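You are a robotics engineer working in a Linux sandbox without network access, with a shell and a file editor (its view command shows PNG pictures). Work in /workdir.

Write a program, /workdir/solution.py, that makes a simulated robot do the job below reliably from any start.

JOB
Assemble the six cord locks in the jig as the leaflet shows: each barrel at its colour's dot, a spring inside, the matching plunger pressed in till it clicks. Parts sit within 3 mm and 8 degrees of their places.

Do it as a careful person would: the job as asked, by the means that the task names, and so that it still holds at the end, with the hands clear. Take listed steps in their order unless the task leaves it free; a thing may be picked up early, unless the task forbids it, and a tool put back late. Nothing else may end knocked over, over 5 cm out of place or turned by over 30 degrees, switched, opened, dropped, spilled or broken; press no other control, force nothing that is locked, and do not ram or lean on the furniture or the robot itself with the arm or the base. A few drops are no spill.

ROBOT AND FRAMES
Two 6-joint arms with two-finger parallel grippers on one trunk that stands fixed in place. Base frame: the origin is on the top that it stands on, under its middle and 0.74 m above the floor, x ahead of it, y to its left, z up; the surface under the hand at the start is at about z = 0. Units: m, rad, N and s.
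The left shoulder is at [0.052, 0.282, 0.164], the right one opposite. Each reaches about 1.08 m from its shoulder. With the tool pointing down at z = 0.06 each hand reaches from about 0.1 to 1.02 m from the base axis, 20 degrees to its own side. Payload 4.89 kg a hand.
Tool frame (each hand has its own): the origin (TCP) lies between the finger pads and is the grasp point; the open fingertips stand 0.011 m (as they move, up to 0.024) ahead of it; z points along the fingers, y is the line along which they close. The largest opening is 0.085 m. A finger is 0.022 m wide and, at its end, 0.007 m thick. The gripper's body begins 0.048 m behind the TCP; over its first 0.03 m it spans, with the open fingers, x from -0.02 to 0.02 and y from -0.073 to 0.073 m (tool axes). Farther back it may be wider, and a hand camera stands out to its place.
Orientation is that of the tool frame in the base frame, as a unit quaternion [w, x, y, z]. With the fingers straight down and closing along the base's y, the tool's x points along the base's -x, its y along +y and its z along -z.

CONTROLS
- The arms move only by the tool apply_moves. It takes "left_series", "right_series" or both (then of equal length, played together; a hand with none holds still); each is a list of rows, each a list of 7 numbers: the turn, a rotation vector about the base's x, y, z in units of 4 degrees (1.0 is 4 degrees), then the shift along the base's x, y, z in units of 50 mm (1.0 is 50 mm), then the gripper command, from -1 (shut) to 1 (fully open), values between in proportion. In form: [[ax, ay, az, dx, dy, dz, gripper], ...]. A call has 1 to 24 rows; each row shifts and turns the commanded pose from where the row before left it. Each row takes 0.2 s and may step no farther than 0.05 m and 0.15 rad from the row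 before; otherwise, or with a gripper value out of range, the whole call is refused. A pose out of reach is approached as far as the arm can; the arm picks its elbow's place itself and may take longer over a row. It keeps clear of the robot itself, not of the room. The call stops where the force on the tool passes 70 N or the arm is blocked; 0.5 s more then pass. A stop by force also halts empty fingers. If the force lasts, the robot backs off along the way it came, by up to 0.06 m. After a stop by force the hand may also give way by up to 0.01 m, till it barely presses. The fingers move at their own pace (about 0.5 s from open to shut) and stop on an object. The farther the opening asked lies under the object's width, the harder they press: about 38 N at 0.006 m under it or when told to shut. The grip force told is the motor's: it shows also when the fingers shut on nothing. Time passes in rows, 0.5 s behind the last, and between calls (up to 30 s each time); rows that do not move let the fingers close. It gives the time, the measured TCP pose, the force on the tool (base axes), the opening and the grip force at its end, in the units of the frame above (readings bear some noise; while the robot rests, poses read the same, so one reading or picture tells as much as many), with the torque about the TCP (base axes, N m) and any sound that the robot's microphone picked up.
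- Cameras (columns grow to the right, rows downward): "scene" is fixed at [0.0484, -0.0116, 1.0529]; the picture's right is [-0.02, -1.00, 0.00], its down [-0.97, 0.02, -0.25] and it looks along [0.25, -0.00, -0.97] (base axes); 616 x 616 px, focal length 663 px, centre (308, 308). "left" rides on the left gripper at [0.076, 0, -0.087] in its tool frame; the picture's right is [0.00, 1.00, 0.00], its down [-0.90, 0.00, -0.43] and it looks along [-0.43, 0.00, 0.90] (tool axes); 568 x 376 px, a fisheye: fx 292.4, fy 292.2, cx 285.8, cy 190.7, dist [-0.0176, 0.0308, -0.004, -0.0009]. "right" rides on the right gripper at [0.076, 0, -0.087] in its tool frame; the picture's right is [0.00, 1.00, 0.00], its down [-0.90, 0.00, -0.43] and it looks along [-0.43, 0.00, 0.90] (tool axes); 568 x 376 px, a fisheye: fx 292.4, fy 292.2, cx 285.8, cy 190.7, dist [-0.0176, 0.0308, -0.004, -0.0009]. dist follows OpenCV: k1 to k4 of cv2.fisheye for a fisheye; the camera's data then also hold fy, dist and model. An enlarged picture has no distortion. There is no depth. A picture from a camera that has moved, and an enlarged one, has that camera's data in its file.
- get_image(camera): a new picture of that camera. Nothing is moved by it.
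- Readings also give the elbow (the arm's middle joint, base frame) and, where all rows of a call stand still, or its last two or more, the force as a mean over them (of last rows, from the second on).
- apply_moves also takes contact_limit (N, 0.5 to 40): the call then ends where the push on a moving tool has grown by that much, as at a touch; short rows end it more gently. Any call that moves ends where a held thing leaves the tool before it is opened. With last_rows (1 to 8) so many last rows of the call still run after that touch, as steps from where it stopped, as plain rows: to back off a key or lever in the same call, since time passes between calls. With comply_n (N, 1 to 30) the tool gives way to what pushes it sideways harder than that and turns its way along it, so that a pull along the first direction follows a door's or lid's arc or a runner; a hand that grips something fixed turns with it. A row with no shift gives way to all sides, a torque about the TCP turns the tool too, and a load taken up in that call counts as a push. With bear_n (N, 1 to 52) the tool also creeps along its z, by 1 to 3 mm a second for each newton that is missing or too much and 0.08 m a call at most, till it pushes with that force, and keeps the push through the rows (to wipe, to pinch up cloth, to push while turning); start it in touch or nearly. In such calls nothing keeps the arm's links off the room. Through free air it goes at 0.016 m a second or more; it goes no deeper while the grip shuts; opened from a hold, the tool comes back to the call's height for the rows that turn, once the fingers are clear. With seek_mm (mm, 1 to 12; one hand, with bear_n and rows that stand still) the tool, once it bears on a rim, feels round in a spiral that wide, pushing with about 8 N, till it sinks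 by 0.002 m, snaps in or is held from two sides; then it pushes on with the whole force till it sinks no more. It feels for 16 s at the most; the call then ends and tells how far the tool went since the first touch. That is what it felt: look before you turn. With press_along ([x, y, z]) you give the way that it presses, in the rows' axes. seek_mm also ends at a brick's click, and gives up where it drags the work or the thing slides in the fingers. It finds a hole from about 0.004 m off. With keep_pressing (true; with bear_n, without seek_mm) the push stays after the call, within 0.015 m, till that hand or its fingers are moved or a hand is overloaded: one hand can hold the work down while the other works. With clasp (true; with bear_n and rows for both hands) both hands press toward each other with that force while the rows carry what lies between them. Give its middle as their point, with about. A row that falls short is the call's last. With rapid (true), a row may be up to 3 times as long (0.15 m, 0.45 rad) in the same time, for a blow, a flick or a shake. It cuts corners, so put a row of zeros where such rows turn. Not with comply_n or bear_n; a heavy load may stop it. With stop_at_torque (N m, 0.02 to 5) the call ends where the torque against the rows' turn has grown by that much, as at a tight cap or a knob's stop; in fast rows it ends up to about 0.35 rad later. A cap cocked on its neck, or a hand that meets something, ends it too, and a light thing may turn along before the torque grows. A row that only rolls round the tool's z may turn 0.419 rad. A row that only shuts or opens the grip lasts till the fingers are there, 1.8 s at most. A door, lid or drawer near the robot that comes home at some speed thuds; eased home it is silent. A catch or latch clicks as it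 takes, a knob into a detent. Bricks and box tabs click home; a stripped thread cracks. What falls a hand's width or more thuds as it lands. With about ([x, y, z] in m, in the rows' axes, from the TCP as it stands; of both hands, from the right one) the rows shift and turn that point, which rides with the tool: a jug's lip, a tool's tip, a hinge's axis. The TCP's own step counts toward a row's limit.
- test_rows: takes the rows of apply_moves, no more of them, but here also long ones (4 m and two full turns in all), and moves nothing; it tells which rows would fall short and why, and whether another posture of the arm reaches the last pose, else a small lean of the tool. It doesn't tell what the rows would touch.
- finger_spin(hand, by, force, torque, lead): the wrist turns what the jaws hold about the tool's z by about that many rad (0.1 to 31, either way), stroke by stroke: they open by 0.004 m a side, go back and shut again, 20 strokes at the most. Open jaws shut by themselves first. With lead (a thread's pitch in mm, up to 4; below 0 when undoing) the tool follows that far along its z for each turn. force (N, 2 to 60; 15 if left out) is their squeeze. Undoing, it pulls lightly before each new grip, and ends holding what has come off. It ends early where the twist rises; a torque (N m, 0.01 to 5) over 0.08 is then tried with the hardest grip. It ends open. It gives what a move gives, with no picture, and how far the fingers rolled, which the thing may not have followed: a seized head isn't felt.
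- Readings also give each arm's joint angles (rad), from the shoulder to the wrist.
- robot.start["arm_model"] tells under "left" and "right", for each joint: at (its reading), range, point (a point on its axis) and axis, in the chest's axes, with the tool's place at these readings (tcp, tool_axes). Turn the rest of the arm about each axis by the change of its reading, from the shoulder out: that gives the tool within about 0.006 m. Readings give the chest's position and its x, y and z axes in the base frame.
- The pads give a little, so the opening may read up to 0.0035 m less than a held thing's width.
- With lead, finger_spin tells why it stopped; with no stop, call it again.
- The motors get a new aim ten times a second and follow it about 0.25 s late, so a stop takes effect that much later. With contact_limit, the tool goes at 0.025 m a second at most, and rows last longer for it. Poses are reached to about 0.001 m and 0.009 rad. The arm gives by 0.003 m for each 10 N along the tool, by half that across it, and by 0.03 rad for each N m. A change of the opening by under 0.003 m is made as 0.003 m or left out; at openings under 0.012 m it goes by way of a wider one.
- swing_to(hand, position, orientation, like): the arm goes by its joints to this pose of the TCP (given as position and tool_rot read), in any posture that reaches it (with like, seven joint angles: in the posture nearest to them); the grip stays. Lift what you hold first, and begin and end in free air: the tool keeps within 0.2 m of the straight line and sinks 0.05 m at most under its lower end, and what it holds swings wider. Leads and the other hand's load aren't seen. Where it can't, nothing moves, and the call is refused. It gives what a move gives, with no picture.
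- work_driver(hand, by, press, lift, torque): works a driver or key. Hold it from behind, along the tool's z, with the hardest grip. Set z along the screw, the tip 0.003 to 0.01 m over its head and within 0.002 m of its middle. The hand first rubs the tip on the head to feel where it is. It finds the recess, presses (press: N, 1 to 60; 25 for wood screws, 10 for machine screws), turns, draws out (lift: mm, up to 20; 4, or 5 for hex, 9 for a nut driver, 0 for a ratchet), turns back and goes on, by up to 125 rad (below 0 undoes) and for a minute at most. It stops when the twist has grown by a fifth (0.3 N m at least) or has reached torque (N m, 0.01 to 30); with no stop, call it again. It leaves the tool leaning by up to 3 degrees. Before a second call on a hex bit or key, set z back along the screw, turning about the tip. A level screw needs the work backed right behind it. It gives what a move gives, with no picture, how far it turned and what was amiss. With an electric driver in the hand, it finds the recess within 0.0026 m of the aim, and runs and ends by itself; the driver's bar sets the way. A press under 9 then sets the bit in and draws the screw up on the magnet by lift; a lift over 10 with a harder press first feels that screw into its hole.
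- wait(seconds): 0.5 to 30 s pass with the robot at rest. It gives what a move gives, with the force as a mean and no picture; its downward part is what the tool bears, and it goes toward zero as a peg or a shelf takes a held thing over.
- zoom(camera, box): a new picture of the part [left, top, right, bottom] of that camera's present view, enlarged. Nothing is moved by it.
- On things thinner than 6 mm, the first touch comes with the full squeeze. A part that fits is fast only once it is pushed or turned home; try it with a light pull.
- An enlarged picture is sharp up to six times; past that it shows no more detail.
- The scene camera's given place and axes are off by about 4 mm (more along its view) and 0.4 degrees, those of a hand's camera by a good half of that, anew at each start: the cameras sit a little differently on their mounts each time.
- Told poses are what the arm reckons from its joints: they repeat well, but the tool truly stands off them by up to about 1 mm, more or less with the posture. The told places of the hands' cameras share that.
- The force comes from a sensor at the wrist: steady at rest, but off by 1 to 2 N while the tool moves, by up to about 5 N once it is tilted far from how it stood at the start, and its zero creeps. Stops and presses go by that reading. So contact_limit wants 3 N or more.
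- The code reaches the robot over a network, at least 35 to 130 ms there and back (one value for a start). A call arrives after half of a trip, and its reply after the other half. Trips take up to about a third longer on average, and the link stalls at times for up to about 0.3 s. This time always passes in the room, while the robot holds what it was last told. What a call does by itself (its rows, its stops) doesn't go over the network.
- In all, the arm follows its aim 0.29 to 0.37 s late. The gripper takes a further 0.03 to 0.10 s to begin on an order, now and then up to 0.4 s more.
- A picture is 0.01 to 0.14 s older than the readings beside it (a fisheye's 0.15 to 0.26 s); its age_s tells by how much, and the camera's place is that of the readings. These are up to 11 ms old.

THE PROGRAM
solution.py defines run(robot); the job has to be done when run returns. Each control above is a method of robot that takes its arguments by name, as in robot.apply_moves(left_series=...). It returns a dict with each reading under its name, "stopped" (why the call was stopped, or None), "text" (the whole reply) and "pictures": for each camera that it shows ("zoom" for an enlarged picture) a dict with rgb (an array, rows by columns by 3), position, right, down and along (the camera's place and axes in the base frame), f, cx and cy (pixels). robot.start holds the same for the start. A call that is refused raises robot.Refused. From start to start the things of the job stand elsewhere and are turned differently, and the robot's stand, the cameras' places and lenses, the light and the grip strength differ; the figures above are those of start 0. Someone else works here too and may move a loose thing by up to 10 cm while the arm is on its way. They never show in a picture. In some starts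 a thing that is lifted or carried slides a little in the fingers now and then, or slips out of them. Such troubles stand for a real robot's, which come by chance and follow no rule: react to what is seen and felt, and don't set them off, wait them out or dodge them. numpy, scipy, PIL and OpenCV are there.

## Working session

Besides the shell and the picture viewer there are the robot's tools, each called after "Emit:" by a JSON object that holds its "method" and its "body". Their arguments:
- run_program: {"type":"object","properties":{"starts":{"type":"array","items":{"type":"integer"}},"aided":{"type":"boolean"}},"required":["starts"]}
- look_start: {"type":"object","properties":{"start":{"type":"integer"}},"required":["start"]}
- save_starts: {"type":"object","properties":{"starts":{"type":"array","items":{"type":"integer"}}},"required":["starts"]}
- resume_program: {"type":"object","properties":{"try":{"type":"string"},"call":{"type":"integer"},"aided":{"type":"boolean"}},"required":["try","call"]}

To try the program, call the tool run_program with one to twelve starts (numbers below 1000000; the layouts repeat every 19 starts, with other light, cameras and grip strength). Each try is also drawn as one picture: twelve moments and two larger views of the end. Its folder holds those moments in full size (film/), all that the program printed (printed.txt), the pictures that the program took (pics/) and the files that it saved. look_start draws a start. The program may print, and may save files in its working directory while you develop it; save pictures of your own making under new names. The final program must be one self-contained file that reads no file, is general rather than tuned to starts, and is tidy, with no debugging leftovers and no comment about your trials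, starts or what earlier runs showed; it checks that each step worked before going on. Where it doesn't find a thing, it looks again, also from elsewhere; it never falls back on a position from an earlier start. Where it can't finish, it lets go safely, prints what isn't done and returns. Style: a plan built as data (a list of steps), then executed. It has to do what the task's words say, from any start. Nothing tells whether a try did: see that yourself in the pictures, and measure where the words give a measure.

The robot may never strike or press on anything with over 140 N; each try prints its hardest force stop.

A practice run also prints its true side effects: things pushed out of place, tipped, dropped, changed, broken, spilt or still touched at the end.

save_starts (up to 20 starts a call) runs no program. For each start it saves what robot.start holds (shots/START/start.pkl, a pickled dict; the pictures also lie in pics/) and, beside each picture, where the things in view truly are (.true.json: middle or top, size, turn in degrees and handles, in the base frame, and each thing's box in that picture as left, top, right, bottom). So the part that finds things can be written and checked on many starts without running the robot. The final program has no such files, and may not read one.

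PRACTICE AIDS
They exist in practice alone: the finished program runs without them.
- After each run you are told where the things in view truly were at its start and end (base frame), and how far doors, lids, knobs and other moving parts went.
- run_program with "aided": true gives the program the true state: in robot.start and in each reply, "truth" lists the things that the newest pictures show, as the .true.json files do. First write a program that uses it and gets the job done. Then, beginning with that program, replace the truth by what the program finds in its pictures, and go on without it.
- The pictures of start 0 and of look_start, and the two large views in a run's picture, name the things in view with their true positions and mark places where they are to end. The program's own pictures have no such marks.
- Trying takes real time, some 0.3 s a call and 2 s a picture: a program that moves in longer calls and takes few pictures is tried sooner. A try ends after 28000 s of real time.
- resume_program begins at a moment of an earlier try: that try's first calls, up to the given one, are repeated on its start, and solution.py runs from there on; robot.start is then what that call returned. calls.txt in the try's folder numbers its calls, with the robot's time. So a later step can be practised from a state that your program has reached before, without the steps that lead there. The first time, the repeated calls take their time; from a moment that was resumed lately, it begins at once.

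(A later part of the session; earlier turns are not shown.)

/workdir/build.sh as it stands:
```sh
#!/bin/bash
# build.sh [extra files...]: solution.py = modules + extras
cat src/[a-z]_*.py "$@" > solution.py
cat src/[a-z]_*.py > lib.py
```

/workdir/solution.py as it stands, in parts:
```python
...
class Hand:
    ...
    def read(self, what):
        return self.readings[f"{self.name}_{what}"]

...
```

```bash
cd /workdir && sed -n 271,520p src/j_work.py; cat dev_log.py; cat sumlog.sh showlog.sh
```

```text
    def line_up(self, seat):
        """Measures the load and the seat in one view; returns the tool pose that brings them together."""
        grasp = self.grasp
        self.travel(shifted(grasp.goal @ inverse(grasp.held), HOVER * Z))
        view = self.look(np.vstack([around((self.hand.pose @ grasp.held)[:3, 3], 0.016),
                                    around(grasp.goal[:3, 3] * [1, 1, 0] + 0.02 * Z, 0.024)]))
        held, share = in_fingers(self.table, self.load, grasp.held, view)
        DEBUG(f'held {(held - grasp.held)[:3, 3] * 1000} {rotvec(held[:3, :3] @ grasp.held[:3, :3].T) / DEG} share {share:.2f}')
        if share > 0.5:
            grasp.held = held
        shift, share = seat_in_view(self.table, seat, view, replace(self.load, pose=view.tool @ grasp.held, floor=0.0).solids())
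        DEBUG(f'seat {shift * 1000} share {share:.2f}')
        return shifted(grasp.goal, shift) @ inverse(grasp.held)

    def twist_in(self, level):
        """Turns the load to and fro under a light push till it sinks; returns how far above the level the tool stays."""
        hand, room = self.hand, Room(self.table, self.hand.name)
        start, turned = hand.pose, 0.0
        axis = (start @ self.grasp.held)[:3, 3]
        for angle in TWISTS:
            T = pose(axis, turn(Z * angle)) @ shifted(start, -axis)
            if room.for_fingers(T, hand.gap) > MM and room.for_arm(T, hand.gap) > -0.01:
                hand.bear(FEEL, 3 + int(abs(angle - turned) / (3 * DEG)), angle - turned, about=(axis - hand.pose[:3, 3]).tolist())
                turned = angle
                self.check_grip()
                DEBUG(f'twist {angle / DEG:.0f} short {(hand.pose[2, 3] - level) * 1000:.1f}')
                if hand.pose[2, 3] < start[2, 3] - 1.5 * MM and self.lower_to(level) < MOST_SHORT:
                    break
        return hand.pose[2, 3] - level

    def insert(self, seat):
        """Sets the load into the seat.  Where twisting has failed before, the hand also feels round for the mouth."""
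        kind, tool = self.load.kind, self.line_up(seat)
        self.hand.move(shifted(tool, (kind.mouth + kind.half[2] + 5 * MM - self.grasp.goal[2, 3]) * Z))
        short = self.lower(tool)
        DEBUG(f'lower short {short * 1000:.1f} of 0 at {(self.hand.pose - tool)[:3, 3] * 1000}')
        if short > MOST_SHORT and not seat.clicked:
            short = self.twist_in(tool[2, 3])
            DEBUG(f'twisted to {(self.hand.pose - tool)[:3, 3] * 1000}')
        if short > MOST_SHORT and not seat.clicked and (spiral := self.vary((seat, kind), 0, 4, 6)):
            self.hand.bear(FEEL, 2, seek_mm=spiral)
            short = self.lower_to(tool[2, 3])
            DEBUG(f'sought at {(self.hand.pose - tool)[:3, 3] * 1000}')
        if short > MOST_SHORT and not seat.clicked:
            self.lift()
            raise Trouble("it does not go in")
        self.let_go()

    def put_aside(self):
        """Lays the load on a free spot, held as it is."""
        room = Room(self.table, self.hand.name)
        carried = self.hand.aim @ self.grasp.held
        for spot, yaw in product(free_spots(self.table, carried[:3, 3]), (0, 45, -45, 90, -90, 180)):
            axes = turn(Z * yaw * DEG) @ carried[:3, :3]
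            goal = pose(spot + Z * self.load.kind.height(axes), axes)
            tool = goal @ inverse(self.grasp.held)
            if room.arm_cost(tool, self.hand.gap) < 2 and room.for_fingers(shifted(tool, 5 * MM * Z), self.hand.gap + 8 * MM) > 3 * MM:
                return self.lay_down(goal)

    def drag(self, part, pinch):
        """Draws a part that cannot be gripped well into the open, and looks where it has got to."""
        if pinch.cost == np.inf:
            raise Trouble(f"the {part} cannot be reached")
        step = pinch.goal[:3, 3] - part.place
        DEBUG(f'drag {part} {pinch.hand} c{pinch.cost:.1f} {DESC(pinch.tool)} by {step * 1000}')
        self.reach_for(part, pinch)
        self.hand.grip(2 * part.kind.half.min() - 3 * MM)
        self.hand.move(shifted(self.hand.aim, step), stride=3 * MM, contact_limit=FEEL)
        DEBUG(f'dragged {(self.hand.pose - pinch.tool)[:3, 3] * 1000} {self.hand.read("force")} gap {self.hand.gap}')
        self.hand.grip(pinch.opening)
        self.lift()
        self.table.notice(self.tile(*(part.place + step / 2)[:2], 0.05, slants=[0, 15], distances=[0.25, 0.33]))

    def recover(self):
        """Leaves the hand empty and in free air."""
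        with suppress(Trouble):
            if self.load:
                self.put_aside()
        with suppress(Trouble):
            if self.load:
                self.lower_to(0)
        self.load = None
        if self.hand.aim[2, 3] < 0.075:
            self.hand.grip(max(self.hand.asked, self.hand.gap + 8 * MM * (self.hand.read("finger_force") > 1)))
            self.lift(0.08 - self.hand.aim[2, 3])

    # -- the steps of the plan

    def fit_part(self, seat):
        """Brings the part that is due into the seat, or at least to where it is better to take."""
        kind = seat.due
        if self.lacking() - self.given_up:
            self.search()
        if seat.due is not kind:
            return
        if seat.cocked:
            return self.settle(seat)
        part = self.choose(seat)
        planner = Planner(self.table, part, self.hand.name, self.failed)
        grasp = planner.plan(seat) if (part.kind, part.colour) == (kind, seat.colour_of(kind)) else planner.to_table(seat)
        if grasp.cost == np.inf and not self.mishaps(part):
            self.failed.append(part.pose)
            raise Trouble(f"the {part} cannot be gripped where it lies")
        if grasp.cost == np.inf:
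            return self.drag(part, planner.way_out())
        DEBUG(f'{part} for {seat.index} at {part.place * 1000} {grasp.hand} c{grasp.cost:.1f} {DESC(grasp.tool)}>{DESC(grasp.goal @ inverse(grasp.held))} {"" if grasp.direct else "STAGE"}')
        self.pick(part, grasp)
        if not grasp.direct:
            return self.lay_down(grasp.goal)
        self.insert(seat)
        if not self.note(seat, len(seat.holds) + 1):
            raise Trouble("it does not sit in its seat")

    def stand_over(self, tips, yaws, gap):
        """Brings a hand above the pose that puts its fingertips here, at one of the yaws; returns that pose."""
        rooms = {name: Room(self.table, name) for name in SIDE}
        now = split_yaw(self.hand.aim[:3, :3])[0]

        def cost(name, yaw):
            tool = pose(tips + tip(gap) * Z, tool_axes(yaw))
            return rooms[name].arm_cost(tool, gap) + hand_cost(name, self.hand.name, tips) + 0.1 * abs(wrap(yaw - now)), name, tool

        _, name, tool = min((cost(*choice) for choice in product(SIDE, yaws)), key=lambda option: option[0])
        self.use(name)
        self.hand.grip(gap)
        self.travel(shifted(tool, (0.07 - tips[2]) * Z))
        return tool

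    def touch_plunger(self, seat):
        """Sets the shut fingertips on the plunger."""
        top = seat.frame(self.table.jig, PLUNGER)[:3, 3] + PLUNGER.half[2] * Z
        self.lower(shifted(self.stand_over(top, np.arange(4) * np.pi / 2, 0.0), -3 * MM * Z))

    def settle(self, seat):
        """Rights a cocked plunger with a light push or, if that has not helped, takes it out again."""
        home = seat.frame(self.table.jig, PLUNGER)
        DEBUG('settle')
        if self.vary(seat, True, False):
            self.touch_plunger(seat)
            self.hand.bear(FEEL, 8)
            self.lift()
        else:
            self.lower(self.stand_over(home[:3, 3], heading(home[:3, 0]) + np.array([0, np.pi]), 0.04))
            self.hand.grip(6 * MM)
            if self.hand.gap < 8 * MM:
                seat.holds, seat.cocked = (), False
                raise Trouble("no plunger stands in the seat")
            self.load = Part(PLUNGER, seat.colour, home)
            self.grasp = Grasp(held=inverse(self.hand.pose) @ home, width=self.hand.gap)
            self.lift()
            self.put_aside()
        self.note(seat, len(KINDS))

    def press(self, seat):
        """Presses the plunger, harder and harder, till it clicks."""
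        self.touch_plunger(seat)
        for force in PRESSES:
            if not seat.clicked:
                self.hand.bear(force, 8)
                DEBUG(f'press {seat.index} force {force} {self.hand.read("force")} z {(self.hand.pose[2, 3] - tip(0)) * 1000:.1f} {seat.clicked}')
        self.lift(0.025)
        if not seat.clicked:
            raise Trouble("it did not click")

    def straighten(self, seat, kind):
        """Turns a seated part that stands askew in its play."""
        seen, width = seat.seen[kind], 2 * kind.half[1]
        tips = seen[:3, 3] + (kind.handle[0] - MM) * Z
        tool = self.stand_over(tips, heading(seen[:3, 0]) + np.array([0, np.pi]), width + 8 * MM)
        if self.lower(tool) < 3 * MM:
            self.hand.grip(width - SQUEEZE[BARREL])
            self.hand.move(pose(tool[:3, 3], turn(Z * -seat.skew(self.table.jig, kind)) @ tool[:3, :3]))
            self.hand.grip(width + 8 * MM)
        self.lift()
        self.note(seat, len(seat.holds))

    def check(self, seat):
        seat.checked = self.note(seat, len(KINDS))
        if not seat.checked:
            raise Trouble("the lock does not show as it should")


# ---------------------------------------------------------------- the plan

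MOST_TRIES = 16


@dataclass
class Step:
    """Something to do, the test of whether it is done, and the step that has to be done before."""
    name: str
    action: Callable
    is_done: Callable
    after: object = None
    tries: int = 0

    def is_due(self):
        return self.tries < MOST_TRIES and not self.is_done() and (self.after is None or self.after.is_done())


def make_plan(bench):
    """The steps in the leaflet's order."""
    table = bench.table
    ready = Step("get ready", bench.get_ready, lambda: table.leaflet is not None)
    survey = Step("find the jig and the parts", bench.survey, lambda: table.jig is not None, ready)
    clear = Step("clear the hands", bench.park, lambda: bench.hand.is_at(park_pose(bench.hand.name)))

    def stages(seat):
        """The steps for one seat, stage by stage."""
        where = f"in seat {seat.index + 1}"

        def fitting(kind, after):
            return Step(f"set the {kind.name} {where}", partial(bench.fit_part, seat), lambda: kind in seat.holds, after)

        def straightening(kind, after):
            return Step(f"straighten the {kind.name} {where}", partial(bench.straighten, seat, kind),
                        lambda: kind in seat.seen and abs(seat.skew(table.jig, kind)) < MOST_SKEW, after)

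        barrel = fitting(BARREL, survey)
        spring = fitting(SPRING, barrel)
        plunger = fitting(PLUNGER, spring)
        press = Step(f"press the plunger {where}", partial(bench.press, seat), lambda: seat.clicked, plunger)
        check = Step(f"check the lock {where}", partial(bench.check, seat), lambda: seat.checked, press)
        return [barrel, straightening(BARREL, barrel)], [spring], [plunger, straightening(PLUNGER, plunger), press], [check]

    work = [step for stage in zip(*map(stages, table.seats)) for steps in stage for step in steps]
    return [ready, survey, *work, clear]


def run(robot):
    bench = Bench(robot)
    plan = make_plan(bench)
    while step := next(filter(Step.is_due, plan), None):
        step.tries += 1
        try:
            step.action()
        except (Trouble, robot.Refused) as trouble:
            print(f"{step.name}: {trouble}")
            bench.recover()
    undone = [step.name for step in plan if not step.is_done()]
    print("Not done: " + "; ".join(undone) if undone else "All six cord locks are assembled.")


import pickle,sys,time,traceback
np.set_printoptions(precision=1,suppress=True,linewidth=200)
MAXCALLS=1300; MAXTROUBLES=14; VIEWS=[]; LOG=[]; STATE={}
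def DEBUG(s):
    b=STATE.get('bench'); LOG.append(f"[{b.hand.readings['t']:.0f} v{len(VIEWS)-1} c{STATE.get('calls',0)}] {s}")
def DESC(T):
    y,t=split_yaw(T[:3,:3]); return f"{wrap(y)/DEG:.0f}/{t[1]/DEG:.0f}"
_print=print
def print(*a):
    STATE['troubles']=STATE.get('troubles',0)+1; _print(*a); DEBUG('!! '+' '.join(map(str,a)))
_init=Bench.__init__
class _Robot:
    def __init__(s,r): s.r=r; s.start=r.start; s.Refused=r.Refused
    def __getattr__(s,n):
        def f(**k):
            STATE['calls']=STATE.get('calls',0)+1
            if STATE['calls']>MAXCALLS or STATE.get('troubles',0)>MAXTROUBLES: raise RuntimeError('dev guard')
            r=getattr(s.r,n)(**k); STATE['text']=r.get('text') if n=='apply_moves' else STATE.get('text'); STATE['truth']=r.get('truth') if r.get('pictures') else STATE.get('truth')
            if r.get('heard') or (r.get('stopped') and 'as much as was asked' not in r['stopped']): DEBUG(f">> {n} heard={r.get('heard')} stopped={(r.get('stopped') or '').split(';')[0][-90:]}")
            return r
        return f
def _new(self,robot): _init(self,_Robot(robot)); STATE['bench']=self
Bench.__init__=_new
def pack(tb):
    return dict(jig=tb.jig,tray=tb.tray,racks={k.name:(b.frame,b.half) for k,b in tb.racks.items()},leaflet=(tb.leaflet.frame,tb.leaflet.half) if tb.leaflet else None,
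      parts=[(p.kind.name,p.colour,p.pose,p.floor,p.sure,p.quality) for p in tb.parts],seats=[(s.colour,[k.name for k in s.holds]) for s in tb.seats])
_look=Hand.look
def _logged(self,points=None):
    v=_look(self,points); b=STATE['bench']; f=sys._getframe(1); names=[]
    while f: names.append(f.f_code.co_name); f=f.f_back
    tag=[n for n in names if n not in('look','look_at','tile')][0]
    g=b.grasp
    VIEWS.append(dict(hand=self.name,picture={k:(x if k!='rgb' else cv2.imencode('.png',np.clip(x+.5,0,255).astype(np.uint8))[1]) for k,x in v.picture.items()},tool=v.tool,mount=v.mount,gap=v.gap,focus=v.focus,tag=tag,t=self.readings['t'],table=pack(b.table),truth=STATE.get('truth'),
       load=(b.load.kind.name,b.load.colour,g.held,g.goal) if b.load else None))
    T=STATE.get('truth') or []
    if T and b.load:
        P=v.tool@g.held; t=min(T,key=lambda t:np.linalg.norm(t['centre']-P[:3,3]))
        DEBUG(f"TRUE held {t['name']} {(t['centre']-P[:3,3])*1000} tilt {t.get('tilt')} yaw {t.get('yaw')}")
    elif T and tag in('look_into',):
        DEBUG('TRUE '+'; '.join(f"{t['name']} {np.round(np.array(t['centre'])*1000).astype(int)} y{t.get('yaw')} t{t.get('tilt')}" for t in T if apart(t['centre'],v.focus)<0.012))
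    return v
Hand.look=_logged
_run=run
def run(robot):
    t0=time.time()
    try: _run(robot)
    except Exception: LOG.append(traceback.format_exc()); _print(traceback.format_exc()[-900:])
    LOG.append(f'real {time.time()-t0:.0f} cpu {time.process_time():.0f}')
    pickle.dump(VIEWS,open('views.pkl','wb')); open('log.txt','w').write('\n'.join(LOG)+'\n')
#!/bin/bash
# sumlog.sh RUN: the notable lines of each start's log
for d in runs/$1_start*; do echo "== $d"; grep -E "!!|>>|DROP|SHORT|settle|drag|STAGE|weak|search|hollow|Error|real |sought" $d/log.txt | grep -vE "heard=snap stopped=$|it sank and bears|heard=snap.*stopped=$" | cut -c1-${2:-150}; done
#!/bin/bash
# showlog.sh RUN_startN 'sed range' : condensed log
grep -vE "^\S+ \S+ \S+ (top |content|seat |held|TRUE held|mount|jig|press|lower|grip|weak|search|refit .*q (0\.[89]|1)|>> )" runs/$1/log.txt | grep -v "^left_\|^right_" | sed -n "$2" | sed -E 's/ +/ /g; s/\[ /[/g; s/set the //; s/ racks 2 tray True//' | cut -c1-${3:-140}
```

```bash
cd /workdir && ./build.sh dev_log.py && python3 -c "import ast;ast.parse(open('solution.py').read())" && echo ok
```

```text
ok
```

Emit:
{"method": "run_program", "body": {"starts": [1021,1033,1070,1016,1073,1027,1038,82], "aided": true}}

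```text
start 1021: the program ran to its end; ended at 1008 s after 723 calls; force stops 0; side effects: none; picture: runs/037_start1021/film.png
truly, at the start (base frame, m): red barrel middle [0.25, 0.383, 0.018], turned -106.0 degrees; small spring middle [0.212, 0.179, 0.017], turned -89.0 degrees; red barrel middle [0.228, 0.443, 0.018], turned -128.0 degrees; small spring middle [0.114, 0.213, 0.008], turned 38.0 degrees; blue barrel middle [0.191, 0.361, 0.018], turned -111.0 degrees; small spring middle [0.148, -0.016, 0.008], turned -90.0 degrees; blue barrel middle [0.269, 0.424, 0.018], turned -94.0 degrees; yellow barrel middle [0.209, 0.402, 0.018], turned -120.0 degrees; small spring middle [0.167, 0.062, 0.008], turned -49.0 degrees; yellow barrel middle [0.231, 0.342, 0.018], turned -103.0 degrees; small spring middle [0.109, -0.012, 0.008], turned 70.0 degrees; red plunger middle [0.108, -0.125, 0.007], turned 129.0 degrees; red plunger middle [0.307, -0.265, 0.017], turned -90.0 degrees; blue plunger middle [0.239, -0.073, 0.007], turned 131.0 degrees; blue plunger middle [0.394, -0.069, 0.007], turned 145.0 degrees; yellow plunger middle [0.143, -0.161, 0.007], turned 14.0 degrees
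truly, at the end (base frame, m): red barrel middle [0.295, 0.137, 0.026], turned -90.0 degrees; red barrel middle [0.295, 0.182, 0.026], turned -90.0 degrees; blue barrel middle [0.295, 0.093, 0.026], turned 87.0 degrees; blue barrel middle [0.295, 0.048, 0.026], turned -93.0 degrees; yellow barrel middle [0.295, 0.003, 0.026], turned 94.0 degrees; yellow barrel middle [0.295, -0.043, 0.026], turned -91.0 degrees; red plunger middle [0.295, 0.182, 0.042], turned -90.0 degrees; red plunger middle [0.295, 0.137, 0.042], turned -91.0 degrees; blue plunger middle [0.295, 0.048, 0.042], turned 90.0 degrees; blue plunger middle [0.295, 0.093, 0.042], turned 90.0 degrees; yellow plunger middle [0.295, 0.003, 0.042], turned 91.0 degrees; yellow plunger middle [0.295, -0.043, 0.042], turned -91.0 degrees
set the barrel in seat 5: the red barrel is no longer there
All six cord locks are assembled.

start 1033: the program ran to its end; ended at 987 s after 712 calls; force stops 0; side effects: none; picture: runs/037_start1033/film.png
truly, at the start (base frame, m): red barrel middle [0.267, 0.328, 0.018], turned -110.0 degrees; small spring middle [0.17, 0.039, 0.008], turned 63.0 degrees; red barrel middle [0.248, 0.389, 0.018], turned -132.0 degrees; small spring middle [0.169, 0.125, 0.008], turned -56.0 degrees; blue barrel middle [0.206, 0.31, 0.018], turned -115.0 degrees; small spring middle [0.116, 0.049, 0.008], turned -53.0 degrees; blue barrel middle [0.288, 0.368, 0.018], turned -98.0 degrees; small spring middle [0.221, 0.039, 0.017], turned -90.0 degrees; yellow barrel middle [0.227, 0.349, 0.018], turned -124.0 degrees; small spring middle [0.102, -0.018, 0.008], turned -5.0 degrees; yellow barrel middle [0.246, 0.289, 0.018], turned -107.0 degrees; small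 spring middle [0.168, -0.015, 0.008], turned -1.0 degrees; red plunger middle [0.262, -0.27, 0.017], turned -90.0 degrees; red plunger middle [0.205, -0.2, 0.007], turned 5.0 degrees; blue plunger middle [0.378, -0.118, 0.007], turned 138.0 degrees; blue plunger middle [0.378, -0.291, 0.007], turned 146.0 degrees
truly, at the end (base frame, m): red barrel middle [0.295, 0.132, 0.026], turned -88.0 degrees; red barrel middle [0.295, 0.088, 0.026], turned -90.0 degrees; blue barrel middle [0.295, 0.043, 0.026], turned 94.0 degrees; blue barrel middle [0.295, -0.002, 0.026], turned -87.0 degrees; yellow barrel middle [0.295, -0.092, 0.026], turned -88.0 degrees; yellow barrel middle [0.295, -0.047, 0.026], turned -86.0 degrees; red plunger middle [0.295, 0.088, 0.042], turned -91.0 degrees; red plunger middle [0.295, 0.132, 0.042], turned 92.0 degrees; blue plunger middle [0.295, -0.002, 0.042], turned 92.0 degrees; blue plunger middle [0.295, 0.043, 0.042], turned 92.0 degrees; yellow plunger middle [0.295, -0.092, 0.042], turned 90.0 degrees; yellow plunger middle [0.295, -0.047, 0.042], turned 91.0 degrees
set the barrel in seat 4: the fingers met something 2 mm too early
All six cord locks are assembled.

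start 1070: the program ran to its end; ended at 864 s after 633 calls; force stops 0; side effects: none; picture: runs/037_start1070/film.png
truly, at the start (base frame, m): red barrel middle [0.331, 0.316, 0.018], turned -88.0 degrees; small spring middle [0.014, 0.078, 0.008], turned -147.0 degrees; red barrel middle [0.291, 0.366, 0.018], turned -110.0 degrees; small spring middle [0.189, 0.169, 0.008], turned -7.0 degrees; blue barrel middle [0.282, 0.277, 0.018], turned -93.0 degrees; small spring middle [0.142, 0.027, 0.008], turned -97.0 degrees; blue barrel middle [0.336, 0.361, 0.018], turned -76.0 degrees; small spring middle [0.132, -0.059, 0.008], turned 30.0 degrees; yellow barrel middle [0.286, 0.321, 0.018], turned -102.0 degrees; small spring middle [0.104, -0.033, 0.008], turned -137.0 degrees; yellow barrel middle [0.326, 0.272, 0.018], turned -85.0 degrees; small spring middle [0.093, -0.082, 0.008], turned 2.0 degrees; red plunger middle [0.094, -0.198, 0.007], turned 111.0 degrees; red plunger middle [0.448, -0.335, 0.007], turned -72.0 degrees; blue plunger middle [0.221, -0.17, 0.007], turned 152.0 degrees; blue plunger middle [0.307, -0.27, 0.017], turned -90.0 degrees
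truly, at the end (base frame, m): red barrel middle [0.295, 0.132, 0.026], turned 88.0 degrees; red barrel middle [0.295, 0.088, 0.026], turned -89.0 degrees; blue barrel middle [0.295, -0.002, 0.026], turned 89.0 degrees; blue barrel middle [0.295, 0.043, 0.026], turned -92.0 degrees; yellow barrel middle [0.295, -0.047, 0.026], turned 87.0 degrees; yellow barrel middle [0.295, -0.092, 0.026], turned -91.0 degrees; red plunger middle [0.295, 0.088, 0.042], turned 90.0 degrees; red plunger middle [0.295, 0.132, 0.042], turned -92.0 degrees; blue plunger middle [0.295, 0.043, 0.042], turned 90.0 degrees; blue plunger middle [0.295, -0.002, 0.042], turned -89.0 degrees; yellow plunger middle [0.295, -0.092, 0.042], turned 90.0 degrees; yellow plunger middle [0.295, -0.047, 0.042], turned 90.0 degrees
All six cord locks are assembled.

start 1016: the program ran to its end; ended at 959 s after 695 calls; force stops 0; side effects: none; picture: runs/037_start1016/film.png
truly, at the start (base frame, m): red barrel middle [0.276, 0.386, 0.018], turned -69.0 degrees; small spring middle [0.091, 0.201, 0.008], turned -57.0 degrees; red barrel middle [0.222, 0.42, 0.018], turned -91.0 degrees; small spring middle [0.076, 0.115, 0.008], turned -72.0 degrees; blue barrel middle [0.242, 0.332, 0.018], turned -74.0 degrees; blue barrel middle [0.266, 0.43, 0.018], turned -57.0 degrees; small spring middle [0.188, 0.063, 0.008], turned -149.0 degrees; yellow barrel middle [0.232, 0.376, 0.018], turned -83.0 degrees; yellow barrel middle [0.286, 0.343, 0.018], turned -66.0 degrees; red plunger middle [0.15, -0.218, 0.017], turned -90.0 degrees; red plunger middle [0.392, -0.132, 0.007], turned 46.0 degrees; blue plunger middle [0.167, -0.129, 0.007], turned 82.0 degrees; blue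 plunger middle [0.264, -0.206, 0.007], turned 145.0 degrees; yellow plunger middle [0.15, -0.263, 0.017], turned -90.0 degrees; yellow plunger middle [0.331, -0.038, 0.007], turned 141.0 degrees; leaflet middle [0.468, 0.165, 0.133], turned -92.0 degrees
truly, at the end (base frame, m): red barrel middle [0.245, 0.137, 0.026], turned -90.0 degrees; red barrel middle [0.245, 0.182, 0.026], turned -92.0 degrees; blue barrel middle [0.245, 0.093, 0.026], turned -89.0 degrees; blue barrel middle [0.245, 0.048, 0.026], turned -91.0 degrees; yellow barrel middle [0.245, 0.003, 0.026], turned -90.0 degrees; yellow barrel middle [0.245, -0.042, 0.026], turned 90.0 degrees; red plunger middle [0.245, 0.137, 0.042], turned -91.0 degrees; red plunger middle [0.245, 0.182, 0.042], turned -92.0 degrees; blue plunger middle [0.245, 0.093, 0.042], turned 91.0 degrees; blue plunger middle [0.245, 0.048, 0.042], turned 89.0 degrees; yellow plunger middle [0.245, -0.042, 0.042], turned -91.0 degrees; yellow plunger middle [0.245, 0.003, 0.042], turned 90.0 degrees
set the barrel in seat 4: the blue barrel is no longer there
All six cord locks are assembled.

start 1073: the program ran to its end; ended at 833 s after 609 calls; force stops 0; side effects: none; picture: runs/037_start1073/film.png
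truly, at the start (base frame, m): red barrel middle [0.276, 0.386, 0.018], turned -69.0 degrees; small spring middle [0.091, 0.201, 0.008], turned -57.0 degrees; red barrel middle [0.222, 0.42, 0.018], turned -91.0 degrees; small spring middle [0.076, 0.115, 0.008], turned -72.0 degrees; blue barrel middle [0.242, 0.332, 0.018], turned -74.0 degrees; small spring middle [0.035, 0.157, 0.008], turned -7.0 degrees; blue barrel middle [0.266, 0.43, 0.018], turned -57.0 degrees; small spring middle [0.188, 0.063, 0.008], turned -149.0 degrees; yellow barrel middle [0.232, 0.376, 0.018], turned -83.0 degrees; small spring middle [0.067, -0.07, 0.008], turned 10.0 degrees; yellow barrel middle [0.286, 0.343, 0.018], turned -66.0 degrees; small spring middle [0.04, 0.114, 0.008], turned -153.0 degrees; red plunger middle [0.15, -0.218, 0.017], turned -90.0 degrees; red plunger middle [0.392, -0.132, 0.007], turned 46.0 degrees; blue plunger middle [0.167, -0.129, 0.007], turned 82.0 degrees; blue plunger middle [0.264, -0.206, 0.007], turned 145.0 degrees
truly, at the end (base frame, m): red barrel middle [0.245, 0.137, 0.026], turned -90.0 degrees; red barrel middle [0.245, 0.182, 0.026], turned -90.0 degrees; blue barrel middle [0.245, 0.092, 0.026], turned -88.0 degrees; blue barrel middle [0.245, 0.048, 0.026], turned -89.0 degrees; yellow barrel middle [0.245, 0.003, 0.026], turned 91.0 degrees; yellow barrel middle [0.245, -0.042, 0.026], turned -91.0 degrees; red plunger middle [0.245, 0.137, 0.042], turned -91.0 degrees; red plunger middle [0.245, 0.182, 0.042], turned -90.0 degrees; blue plunger middle [0.245, 0.092, 0.042], turned -90.0 degrees; blue plunger middle [0.245, 0.048, 0.042], turned 88.0 degrees; yellow plunger middle [0.245, -0.042, 0.042], turned -91.0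 degrees; yellow plunger middle [0.245, 0.003, 0.042], turned 90.0 degrees
All six cord locks are assembled.

start 1027: the program ran to its end; ended at 810 s after 583 calls; force stops 0; side effects: none; picture: runs/037_start1027/film.png
truly, at the start (base frame, m): red barrel middle [0.23, 0.21, 0.018], turned -103.0 degrees; small spring middle [0.233, 0.035, 0.008], turned 88.0 degrees; red barrel middle [0.204, 0.268, 0.018], turned -125.0 degrees; blue barrel middle [0.172, 0.184, 0.018], turned -108.0 degrees; small spring middle [0.237, -0.031, 0.008], turned 109.0 degrees; blue barrel middle [0.246, 0.252, 0.018], turned -91.0 degrees; small spring middle [0.242, 0.067, 0.008], turned 47.0 degrees; yellow barrel middle [0.188, 0.226, 0.018], turned -117.0 degrees; yellow barrel middle [0.214, 0.168, 0.018], turned -100.0 degrees; red plunger middle [0.319, -0.506, 0.007], turned 137.0 degrees; blue plunger middle [0.36, -0.222, 0.007], turned -58.0 degrees; yellow plunger middle [0.503, -0.24, 0.007], turned -16.0 degrees; leaflet middle [0.528, 0.069, 0.133], turned -93.0 degrees; plunger holder middle [0.203, -0.282, 0.008], turned -105.0 degrees
truly, at the end (base frame, m): red barrel middle [0.295, 0.083, 0.026], turned 87.0 degrees; red barrel middle [0.295, 0.038, 0.026], turned 91.0 degrees; blue barrel middle [0.295, -0.008, 0.026], turned -92.0 degrees; blue barrel middle [0.295, -0.052, 0.026], turned -89.0 degrees; yellow barrel middle [0.295, -0.142, 0.026], turned -88.0 degrees; yellow barrel middle [0.295, -0.097, 0.026], turned -92.0 degrees; red plunger middle [0.295, 0.038, 0.042], turned -90.0 degrees; red plunger middle [0.295, 0.083, 0.042], turned 88.0 degrees; blue plunger middle [0.295, -0.052, 0.042], turned -90.0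 degrees; blue plunger middle [0.295, -0.008, 0.042], turned -92.0 degrees; yellow plunger middle [0.295, -0.142, 0.042], turned -89.0 degrees; yellow plunger middle [0.295, -0.097, 0.042], turned 89.0 degrees
All six cord locks are assembled.

start 1038: the program ran to its end; ended at 1201 s after 870 calls; force stops 0; side effects: none; picture: runs/037_start1038/film.png
truly, at the start (base frame, m): red barrel middle [0.268, 0.324, 0.018], turned -83.0 degrees; small spring middle [0.177, 0.158, 0.008], turned 32.0 degrees; red barrel middle [0.223, 0.369, 0.018], turned -105.0 degrees; small spring middle [0.183, 0.089, 0.008], turned 138.0 degrees; blue barrel middle [0.222, 0.28, 0.018], turned -88.0 degrees; blue barrel middle [0.268, 0.369, 0.018], turned -71.0 degrees; small spring middle [0.188, -0.009, 0.008], turned 12.0 degrees; yellow barrel middle [0.223, 0.325, 0.018], turned -97.0 degrees; small spring middle [0.152, -0.142, 0.008], turned -60.0 degrees; yellow barrel middle [0.267, 0.279, 0.018], turned -80.0 degrees; small spring middle [0.278, -0.022, 0.008], turned 164.0 degrees; red plunger middle [0.117, -0.243, 0.017], turned -119.0 degrees; red plunger middle [0.325, -0.398, 0.007], turned 164.0 degrees; blue plunger middle [0.311, -0.063, 0.007], turned 112.0 degrees; blue plunger middle [0.25, -0.321, 0.007], turned -151.0 degrees; yellow plunger middle [0.095, -0.283, 0.017], turned -119.0 degrees
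truly, at the end (base frame, m): red barrel middle [0.245, 0.088, 0.026], turned -91.0 degrees; red barrel middle [0.245, 0.132, 0.026], turned 93.0 degrees; blue barrel middle [0.245, -0.002, 0.026], turned 87.0 degrees; blue barrel middle [0.245, 0.043, 0.026], turned 88.0 degrees; yellow barrel middle [0.245, -0.092, 0.026], turned 90.0 degrees; yellow barrel middle [0.245, -0.048, 0.026], turned 87.0 degrees; red plunger middle [0.245, 0.088, 0.042], turned -92.0 degrees; red plunger middle [0.245, 0.132, 0.042], turned -90.0 degrees; blue plunger middle [0.245, 0.043, 0.042], turned 87.0 degrees; blue plunger middle [0.245, -0.002, 0.042], turned -90.0 degrees; yellow plunger middle [0.245, -0.092, 0.042], turned -90.0 degrees; yellow plunger middle [0.245, -0.048, 0.042], turned 89.0 degrees
set the barrel in seat 6: it is not in the fingers
set the plunger in seat 5: it is not in the fingers
All six cord locks are assembled.

start 82: the program ran to its end; ended at 785 s after 590 calls; force stops 0; side effects: none; picture: runs/037_start82/film.png
truly, at the start (base frame, m): red barrel middle [0.331, 0.316, 0.018], turned -88.0 degrees; red barrel middle [0.291, 0.366, 0.018], turned -110.0 degrees; small spring middle [0.189, 0.169, 0.008], turned -7.0 degrees; blue barrel middle [0.282, 0.277, 0.018], turned -93.0 degrees; small spring middle [0.142, 0.027, 0.008], turned -97.0 degrees; blue barrel middle [0.336, 0.361, 0.018], turned -76.0 degrees; small spring middle [0.132, -0.059, 0.008], turned 30.0 degrees; yellow barrel middle [0.286, 0.321, 0.018], turned -102.0 degrees; small spring middle [0.104, -0.033, 0.008], turned -137.0 degrees; yellow barrel middle [0.326, 0.272, 0.018], turned -85.0 degrees; red plunger middle [0.094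, -0.198, 0.007], turned 111.0 degrees; red plunger middle [0.448, -0.335, 0.007], turned -72.0 degrees; blue plunger middle [0.221, -0.17, 0.007], turned 152.0 degrees; blue plunger middle [0.307, -0.27, 0.017], turned -90.0 degrees; yellow plunger middle [0.164, -0.215, 0.007], turned -3.0 degrees; yellow plunger middle [0.32, -0.161, 0.007], turned 37.0 degrees
truly, at the end (base frame, m): red barrel middle [0.295, 0.132, 0.026], turned 89.0 degrees; red barrel middle [0.295, 0.088, 0.026], turned -90.0 degrees; blue barrel middle [0.295, 0.043, 0.026], turned 90.0 degrees; blue barrel middle [0.295, -0.002, 0.026], turned -90.0 degrees; yellow barrel middle [0.295, -0.047, 0.026], turned 90.0 degrees; yellow barrel middle [0.295, -0.092, 0.026], turned -89.0 degrees; small spring middle [0.295, -0.002, 0.022], turned 21.0 degrees; red plunger middle [0.295, 0.088, 0.042], turned 91.0 degrees; red plunger middle [0.295, 0.132, 0.042], turned -92.0 degrees; blue plunger middle [0.295, 0.043, 0.042], turned 90.0 degrees; blue plunger middle [0.295, -0.002, 0.042], turned -89.0 degrees; yellow plunger middle [0.295, -0.092, 0.042], turned -87.0 degrees; yellow plunger middle [0.295, -0.047, 0.042], turned 90.0 degrees
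All six cord locks are assembled.
```

```bash
cd /workdir; ./sumlog.sh 037 170
```

```text
== runs/037_start1016
[149 v26 c117] !! set the barrel in seat 4: the blue barrel is no longer there
[307 v45 c230] SHORT left aim [251.4 182.7  84.4] 180/-20 is [248.8 184.6  85.1] 180/-20 J [0.33, -0.17, 0.0, 2.4, 1.89, 1.46, -2.84]
[551 v71 c420] yellow plunger for 1 at [330.8 -38.7   7.1] right c6.4 -40/-0>90/-0 STAGE
[726 v86 c536] blue plunger for 3 at [ 166.9 -129.9    7. ] right c4.8 80/0>45/0 STAGE
[959 v108 c695] !! All six cord locks are assembled.
real 863 cpu 33
== runs/037_start1021
[238 v31 c171] !! set the barrel in seat 5: the red barrel is no longer there
[576 v72 c421] yellow plunger for 1 at [ 143.7 -160.6    6.6] right c3.2 -77/0>45/-0 STAGE
[676 v81 c492] blue plunger for 2 at [238.8 -72.9   6.7] right c3.9 40/0>1/-0 STAGE
[771 v90 c559] blue plunger for 3 at [393.4 -69.    6.7] right c3.2 55/0>91/-0 STAGE
[1008 v112 c723] !! All six cord locks are assembled.
real 918 cpu 28
== runs/037_start1027
[810 v88 c583] !! All six cord locks are assembled.
real 766 cpu 24
== runs/037_start1033
[154 v26 c120] !! set the barrel in seat 4: the fingers met something 2 mm too early
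[177 v29 c132] hollow 28 167
[548 v65 c400] yellow plunger for 0 at [ 156.6 -301.8    6.5] right c4.9 103/35>-43/35 STAGE
[872 v93 c630] red plunger for 5 at [ 205.1 -199.6    6.8] right c2.9 -83/-10>-1/-10 STAGE
[987 v106 c712] !! All six cord locks are assembled.
real 883 cpu 24
== runs/037_start1038
[253 v34 c191] >> apply_moves heard=None stopped=stopped in row 1 (left hand): the held thing left the tool
[259 v34 c194] weak gap 15.6 asked 15.4 F 0.1
[259 v34 c194] !! set the barrel in seat 6: it is not in the fingers
[316 v47 c238] hollow 32 50
[316 v47 c238] red barrel for 5 at [181.7 147.    7.3] left c6.9 -103/10>0/10 STAGE
[361 v51 c262] hollow 20 106
[834 v97 c600] blue plunger for 3 at [311.  -63.2   6.9] right c2.5 20/0>90/-0 STAGE
[940 v105 c678] >> apply_moves heard=None stopped=stopped in row 6 (right hand): the held thing left the tool
[942 v105 c679] weak gap 9.2 asked 8.9 F 0.1
[942 v105 c679] !! set the plunger in seat 5: it is not in the fingers
[992 v117 c717] red plunger for 4 at [ 113.3 -246.    19.3] right c4.6 11/50>-45/50 STAGE
[1200 v138 c870] !! All six cord locks are assembled.
real 1113 cpu 46
== runs/037_start1070
[473 v58 c352] yellow plunger for 0 at [ 164.3 -214.8    6.8] right c3.4 -92/-10>0/-10 STAGE
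[864 v96 c633] !! All six cord locks are assembled.
real 782 cpu 21
== runs/037_start1073
[441 v57 c342] yellow plunger for 1 at [330.5 -39.    6.5] right c6.7 -40/-10>90/-10 STAGE
[606 v72 c458] blue plunger for 3 at [ 166.6 -130.1    6.9] right c4.8 81/0>45/0 STAGE
[833 v93 c609] !! All six cord locks are assembled.
real 757 cpu 29
== runs/037_start82
[427 v55 c330] yellow plunger for 0 at [ 164.9 -214.3   10.5] right c3.4 88/10>0/10 STAGE
[785 v90 c590] !! All six cord locks are assembled.
real 739 cpu 21
```

View /workdir/runs/037_start1038/film.png

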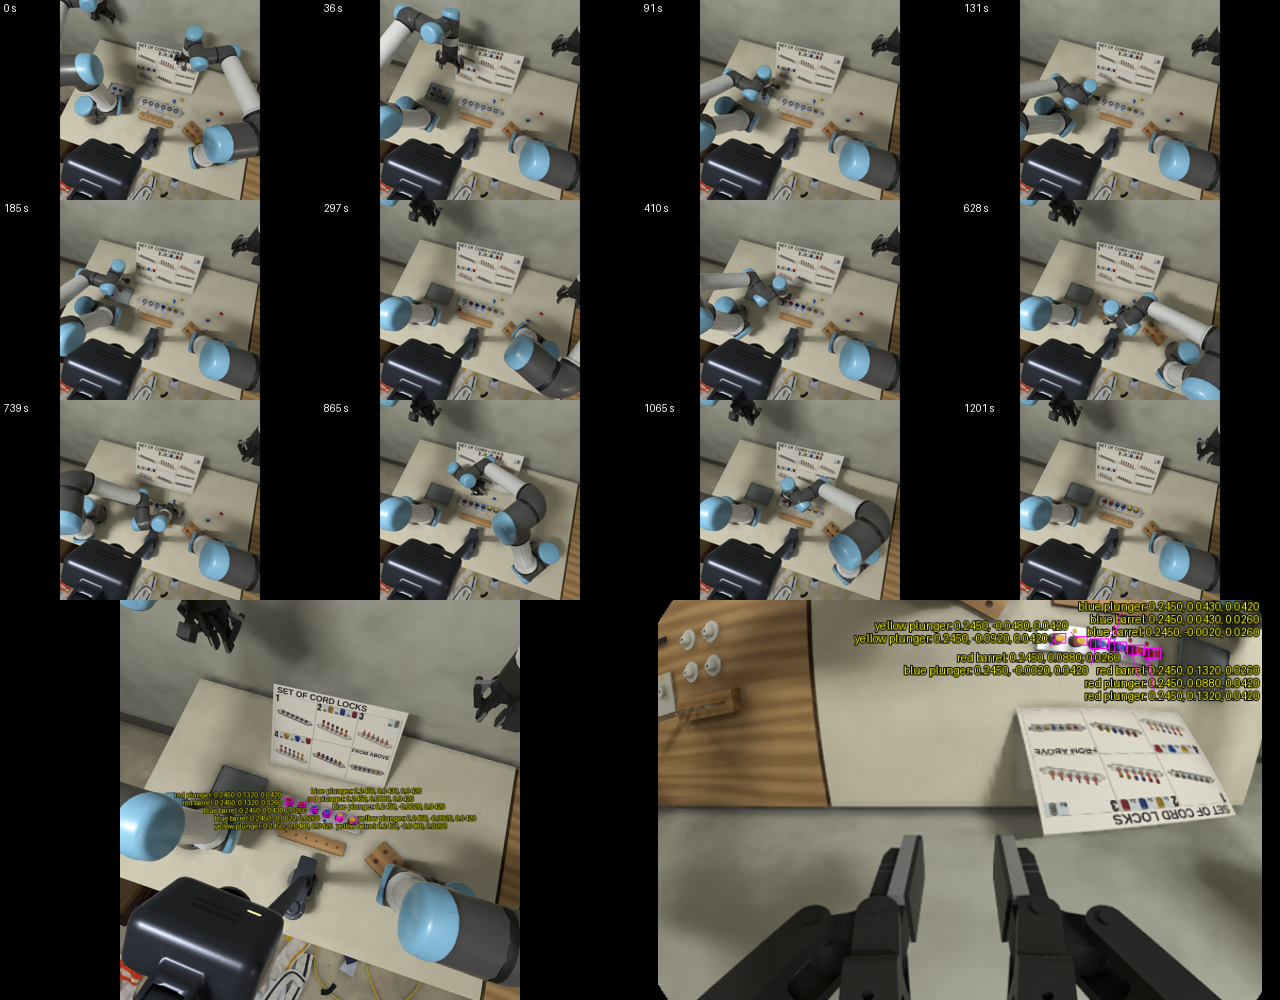

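```bash
cd /workdir && grep -n -B8 -A10 "SHORT" runs/037_start1016/log.txt | cut -c1-170; echo; grep -n -B6 -A12 "too early" runs/037_start1033/log.txt | cut -c1-170; for s in 1021 1033 1070 1016 1073 1027 1038 82; do grep gains runs/037_start$s/log.txt | cut -c1-120; done
```

```text
62-[265 v43 c207] seat [-0.3 -0.3  0. ] share 1.00
63-[268 v43 c210] lower short -0.3 of 0 at [ 0.4 -0.  -0.3]
64-[273 v44 c215] TRUE red barrel [245 138  26] y-90.0 t0
65-[273 v44 c215] top barrel share 1.00 off 0.2 -0.4
66-[273 v44 c215] content 4 red holds 0 dark 0.14 ring 0.00 rim 163
67-[273 v44 c215] red barrel for 5 at [221.3 420.   17.2] left c3.3 -180/-20>180/-20 
68-[285 v45 c220] refit [-0.4 -0.3  0. ] -1 q 0.99
69-[291 v45 c225] grip gap 19.9 of 19.9 F 19.2 off [-0.1  0.   0.8]
70:[307 v45 c230] SHORT left aim [251.4 182.7  84.4] 180/-20 is [248.8 184.6  85.1] 180/-20 J [0.33, -0.17, 0.0, 2.4, 1.89, 1.46, -2.84]
71-[309 v46 c233] TRUE held red barrel [0.9 0.1 0.7] tilt 0 yaw -90.0
72-[309 v46 c233] held [-0.2  0.2  0. ] [ 0.2 -0.2  0.6] share 1.00
73-[309 v46 c233] seat [-0.9 -0.7  0. ] share 1.00
74-[313 v46 c236] lower short 6.4 of 0 at [-0.3  0.4  6.4]
75-[314 v46 c237] twist 6 short -0.3
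76-[316 v46 c239] twisted to [-0.4  0.6 -0.3]
77-[323 v47 c245] TRUE red barrel [245 182  26] y-84.0 t0
78-[323 v47 c245] top barrel share 1.00 off 0.9 6.5
79-[323 v47 c245] content 5 red holds 0 dark 0.18 ring 0.01 rim 118
80-[339 v48 c256] TRUE red barrel [245 182  26] y-91.0 t0

31-[134 v24 c107] lower short 0.6 of 0 at [0.4 0.3 0.6]
32-[138 v25 c112] TRUE blue barrel [295  -2  26] y-91.0 t0
33-[138 v25 c112] top barrel share 1.00 off 0.1 -0.6
34-[138 v25 c112] content 2 blue holds 0 dark 0.12 ring 0.00 rim 156
35-[138 v25 c112] blue barrel for 3 at [207.2 310.8  17.2] left c2.7 72/-35>-90/-35 
36-[150 v26 c117] refit [-0.8  0.3  0. ] -8 q 0.99
37:[154 v26 c120] !! set the barrel in seat 4: the fingers met something 2 mm too early
38-[172 v28 c129] inspect blue barrel -> blue barrel [206.7 309.   18.2] axis [ 0. -0. 10.] x [ 4.2  9.1 -0. ] q 0.96
39-[177 v29 c132] hollow 28 167
40-[177 v29 c132] blue barrel for 3 at [206.7 309.   18.2] left c2.3 155/-20>-0/-20 
41-[186 v30 c137] refit [-0.7  0.4  0. ] -0 q 0.98
42-[192 v30 c142] grip gap 20.0 of 19.9 F 17.3 off [-0.9  0.   0.1]
43-[201 v31 c147] TRUE held blue barrel [ 0.   0.3 -1.2] tilt 0 yaw 90.0
44-[201 v31 c147] held [0.  0.2 0.6] [-0.  -0.2 -0.1] share 1.00
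45-[201 v31 c147] seat [ 0.1 -0.3  0. ] share 1.00
46-[205 v31 c150] lower short 7.1 of 0 at [ 0.4 -0.   7.1]
47-[206 v31 c151] twist 6 short 0.3
48-[208 v31 c153] twisted to [-0.  -0.8  0.3]
49-[215 v32 c159] TRUE blue barrel [295  42  26] y96.0 t0
[11 v1 c7] gains [ 98.7 101.1 100.2] mount [-3.  -1.7  2.2] 0.94
[12 v4 c11] gains [110.6  98.4  91.1] mount [1.9 0.2 1.7] 0.88
[8 v1 c7] gains [101.2 102.1  96.7] mount [-1.3 -2.3  4.5] 0.90
[10 v4 c11] gains [103.1 102.7  94.2] mount [ 0.2 -0.6 -0.9] 0.91
[8 v1 c7] gains [ 92.4 100.  107.6] mount [ 1.  -1.8  2. ] 0.91
[10 v4 c11] gains [ 86.1 100.3 113.6] mount [ 0.7  1.8 -0.4] 0.88
[9 v1 c7] gains [ 95.  100.4 104.6] mount [-0.6 -0.5 -0.6] 0.90
[10 v4 c11] gains [ 92.9 100.8 106.3] mount [-2.2 -1.4  3.7] 0.94
[10 v1 c7] gains [ 99.9 101.3  98.8] mount [-1.2 -0.8 -0.8] 0.92
[11 v4 c11] gains [100.5 102.1  97.4] mount [-1.7  0.  -1.7] 0.94
[9 v1 c7] gains [103.3  99.1  97.6] mount [-2.5  0.3  3.7] 0.92
[10 v4 c11] gains [104.6  99.7  95.7] mount [-1.5 -1.8  0.8] 0.91
[9 v1 c7] gains [ 95.9  98.8 105.4] mount [-4.1 -0.5  4.7] 0.98
[10 v4 c11] gains [ 96.2 100.1 103.8] mount [-3.3  1.1  6.6] 0.97
[9 v1 c7] gains [ 83.1 102.1 114.8] mount [-0.3  1.4 -2.3] 0.88
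[10 v4 c11] gains [100.4 100.4  99.1] mount [-0.1  0.9 -1.5] 0.87
```

```bash
cd /workdir && cat runs/037_start*/log.txt | grep -E " content " | awk '{print $8, $10, $12}' | sort -k1,1n -k3,3n | awk '{k=$1; d[k]=d[k]" "$2"/"$3} END{for(k in d) print k":"d[k]}' | cut -c1-1500; cat runs/037_start*/log.txt | grep -E "inspect" | awk '{print $NF}' | sort -n | head -12 | tr '\n' ' '; echo; cat runs/037_start*/log.txt | grep -E "refit" | awk '{print $NF}' | sort -n | head -12 | tr '\n' ' '; echo;  cat runs/037_start*/log.txt | grep -E "press " | awk '{print $7, $NF}' | sort | uniq -c; cat runs/037_start*/log.txt | grep -cE "twisted"
```

```text
0: 0.11/0.00 0.11/0.00 0.11/0.00 0.11/0.00 0.12/0.00 0.12/0.00 0.12/0.00 0.12/0.00 0.13/0.00 0.13/0.00 0.13/0.00 0.13/0.00 0.13/0.00 0.13/0.00 0.13/0.00 0.13/0.00 0.13/0.00 0.13/0.00 0.14/0.00 0.14/0.00 0.14/0.00 0.14/0.00 0.14/0.00 0.15/0.00 0.15/0.00 0.16/0.00 0.16/0.00 0.16/0.00 0.16/0.00 0.17/0.00 0.17/0.00 0.17/0.00 0.17/0.00 0.18/0.00 0.18/0.00 0.18/0.00 0.18/0.00 0.19/0.00 0.19/0.00 0.19/0.00 0.19/0.00 0.12/0.01 0.13/0.01 0.13/0.01 0.13/0.01 0.14/0.01 0.14/0.01 0.18/0.01
1: 0.11/0.00 0.12/0.00 0.13/0.00 0.13/0.00 0.13/0.00 0.13/0.00 0.13/0.00 0.13/0.00 0.13/0.00 0.13/0.00 0.13/0.00 0.13/0.00 0.14/0.00 0.14/0.00 0.14/0.00 0.17/0.00 0.19/0.00 0.12/0.01 0.13/0.01 0.13/0.01 0.14/0.01 0.13/0.15 0.13/0.17 0.12/0.19 0.13/0.19 0.08/0.20 0.08/0.20 0.10/0.20 0.11/0.20 0.18/0.20 0.18/0.20 0.10/0.21 0.14/0.21 0.15/0.21 0.15/0.21 0.10/0.22 0.13/0.22 0.13/0.22 0.17/0.22 0.10/0.23 0.11/0.23 0.11/0.23 0.13/0.23 0.09/0.24 0.14/0.24 0.14/0.24 0.12/0.25 0.14/0.25 0.14/0.25 0.10/0.27 0.11/0.27 0.11/0.27 0.14/0.27 0.08/0.28 0.10/0.28 0.13/0.28 0.13/0.29 0.12/0.30 0.13/0.30 0.09/0.31 0.11/0.31 0.15/0.32 0.12/0.33 0.11/0.34 0.14/0.34 0.11/0.36 0.15/0.37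 0.12/0.40 0.10/0.44
2: 0.93/0.00 0.99/0.00 0.99/0.00 1.00/0.00 1.00/0.00 1.00/0.00 1.00/0.00 1.00/0.00 1.00/0.00 1.00/0.00 1.00/0.00 1.00/0.00 1.00/0.00 1.00/0.00 1.01/0.00 1.01/0.00 1.01/0.00 1.01/0.00 1.01/0.00 1.01/0.00 1.01/0.00 1.01/0.00 1.01/0.00 1.01/0.00 1.01/0.00 1.01/0.00 1.01/0.00 1.02/0.00 1.02/0.00 1.03/0.00 1.06/0.00 1.08/0.00 0.93/0.01 0.97/0.01 1.00/0.01 1.01/0.01 1.01/0.01 1.01/0.01 1.01/0.01 1.01/0.01 1.02/0.01 1.02/0.01 1.02/0.01 1.02/0.01 1.02/0.01 1.04/0.01 1.05/0.01 1.07/0.01
3: 1.00/0.00 1.00/0.00 1.00/0.00 1.00/0.00 1.00/0.00 1.01/0.00 1.01/0.00 1.01/0.00 1.01/0.00 1.01/0.00 1.01/0.00 1.01/0.00 1.01/0.00 1.01/0.00 1.01/0.00 1.01/0.00 1.01/0.00 1.01/0.00 1.01/0.00 1.01/0.00 1.01/0.00 1.01/0.00 1.01/0.00 1.01/0.00 1.01/0.00 1.01/0.00 1.01/0.00 1.01/0.00 1.01/0.00 1.01/0.00 1.01/0.00 1.02/0.00 1.02/0.00 1.02/0.00 1.02/0.00 1.02/0.00 1.02/0.00 1.02/0.00 1.02/0.00 1.02/0.00 1.02/0.00 1.02/0.00 1.02/0.00 1.02/0.00 1.02/0.00 1.02/0.00 1.03/0.00 1.03/0.00 1.03/0.00 1.03/0.00 1.03/0.00 1.03/0.00 1.03/0.00 1.04/0.00 1.04/0.00 1.04/0.00 1.05/0.00 1.07/0.00 1.00/0.01 1.00/0.01 1.00/0.01 1.01/0.01 1.01/0.01 1.01/0.01 1.01/0.01 1.01/0.01 1.01/0.01 1.01/0.01 1.02/0.01 1.03/0.01 1.03/0.01 1.03/0.01 1.03/0.01
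0.63 0.83 0.85 0.85 0.88 0.90 0.90 0.91 0.92 0.92 0.93 0.93 
0.00 0.00 0.79 0.80 0.81 0.84 0.84 0.84 0.84 0.84 0.85 0.85 
     21 20 False
     27 20 True
     21 35 True
30
```

```bash
cd /workdir && cat dev_drop.py; cat runs/037_start*/log.txt | grep -E "lower short" | awk '{print $6}' | awk '{b=($1>2.5)?"stall":"ok"; c[b]++} END{for(k in c) print k, c[k]}'
```

```text
MAXTROUBLES=30; MAXCALLS=2200; DROP_P=0.22; MOST_DROPS=5
_follow=Hand.follow
def _dropping(self,poses,**o):
    b=STATE['bench']
    if 'rng' not in STATE: STATE['rng']=np.random.default_rng(int(abs(self.lens['f']*1e4+self.readings['left_position'][0]*1e6))); STATE['drops']=0
    r=STATE['rng']
    if b.load and not o and len(poses)>3 and STATE['drops']<MOST_DROPS and r.random()<DROP_P:
        k=int(r.integers(1,len(poses))); STATE['drops']+=1
        _follow(self,poses[:k]); a=self.asked
        DEBUG(f'DROP {b.load} at {self.pose[:3,3]*1000}')
        self.asked=b.grasp.width+0.005
        _follow(self,poses[k:k+2]); self.asked=a
        if poses[k+2:]: return _follow(self,poses[k+2:])
        self.send([[0]*6]); return
    return _follow(self,poses,**o)
Hand.follow=_dropping
stall 30
ok 114
```

```bash
cd /workdir && sed -i 's/DROP_P=0.22; MOST_DROPS=5/DROP_P=0.17; MOST_DROPS=3/; s/MAXTROUBLES=30; MAXCALLS=2200/MAXTROUBLES=24; MAXCALLS=1900/' dev_drop.py && ./build.sh dev_log.py dev_drop.py && echo built
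```

```text
built
```

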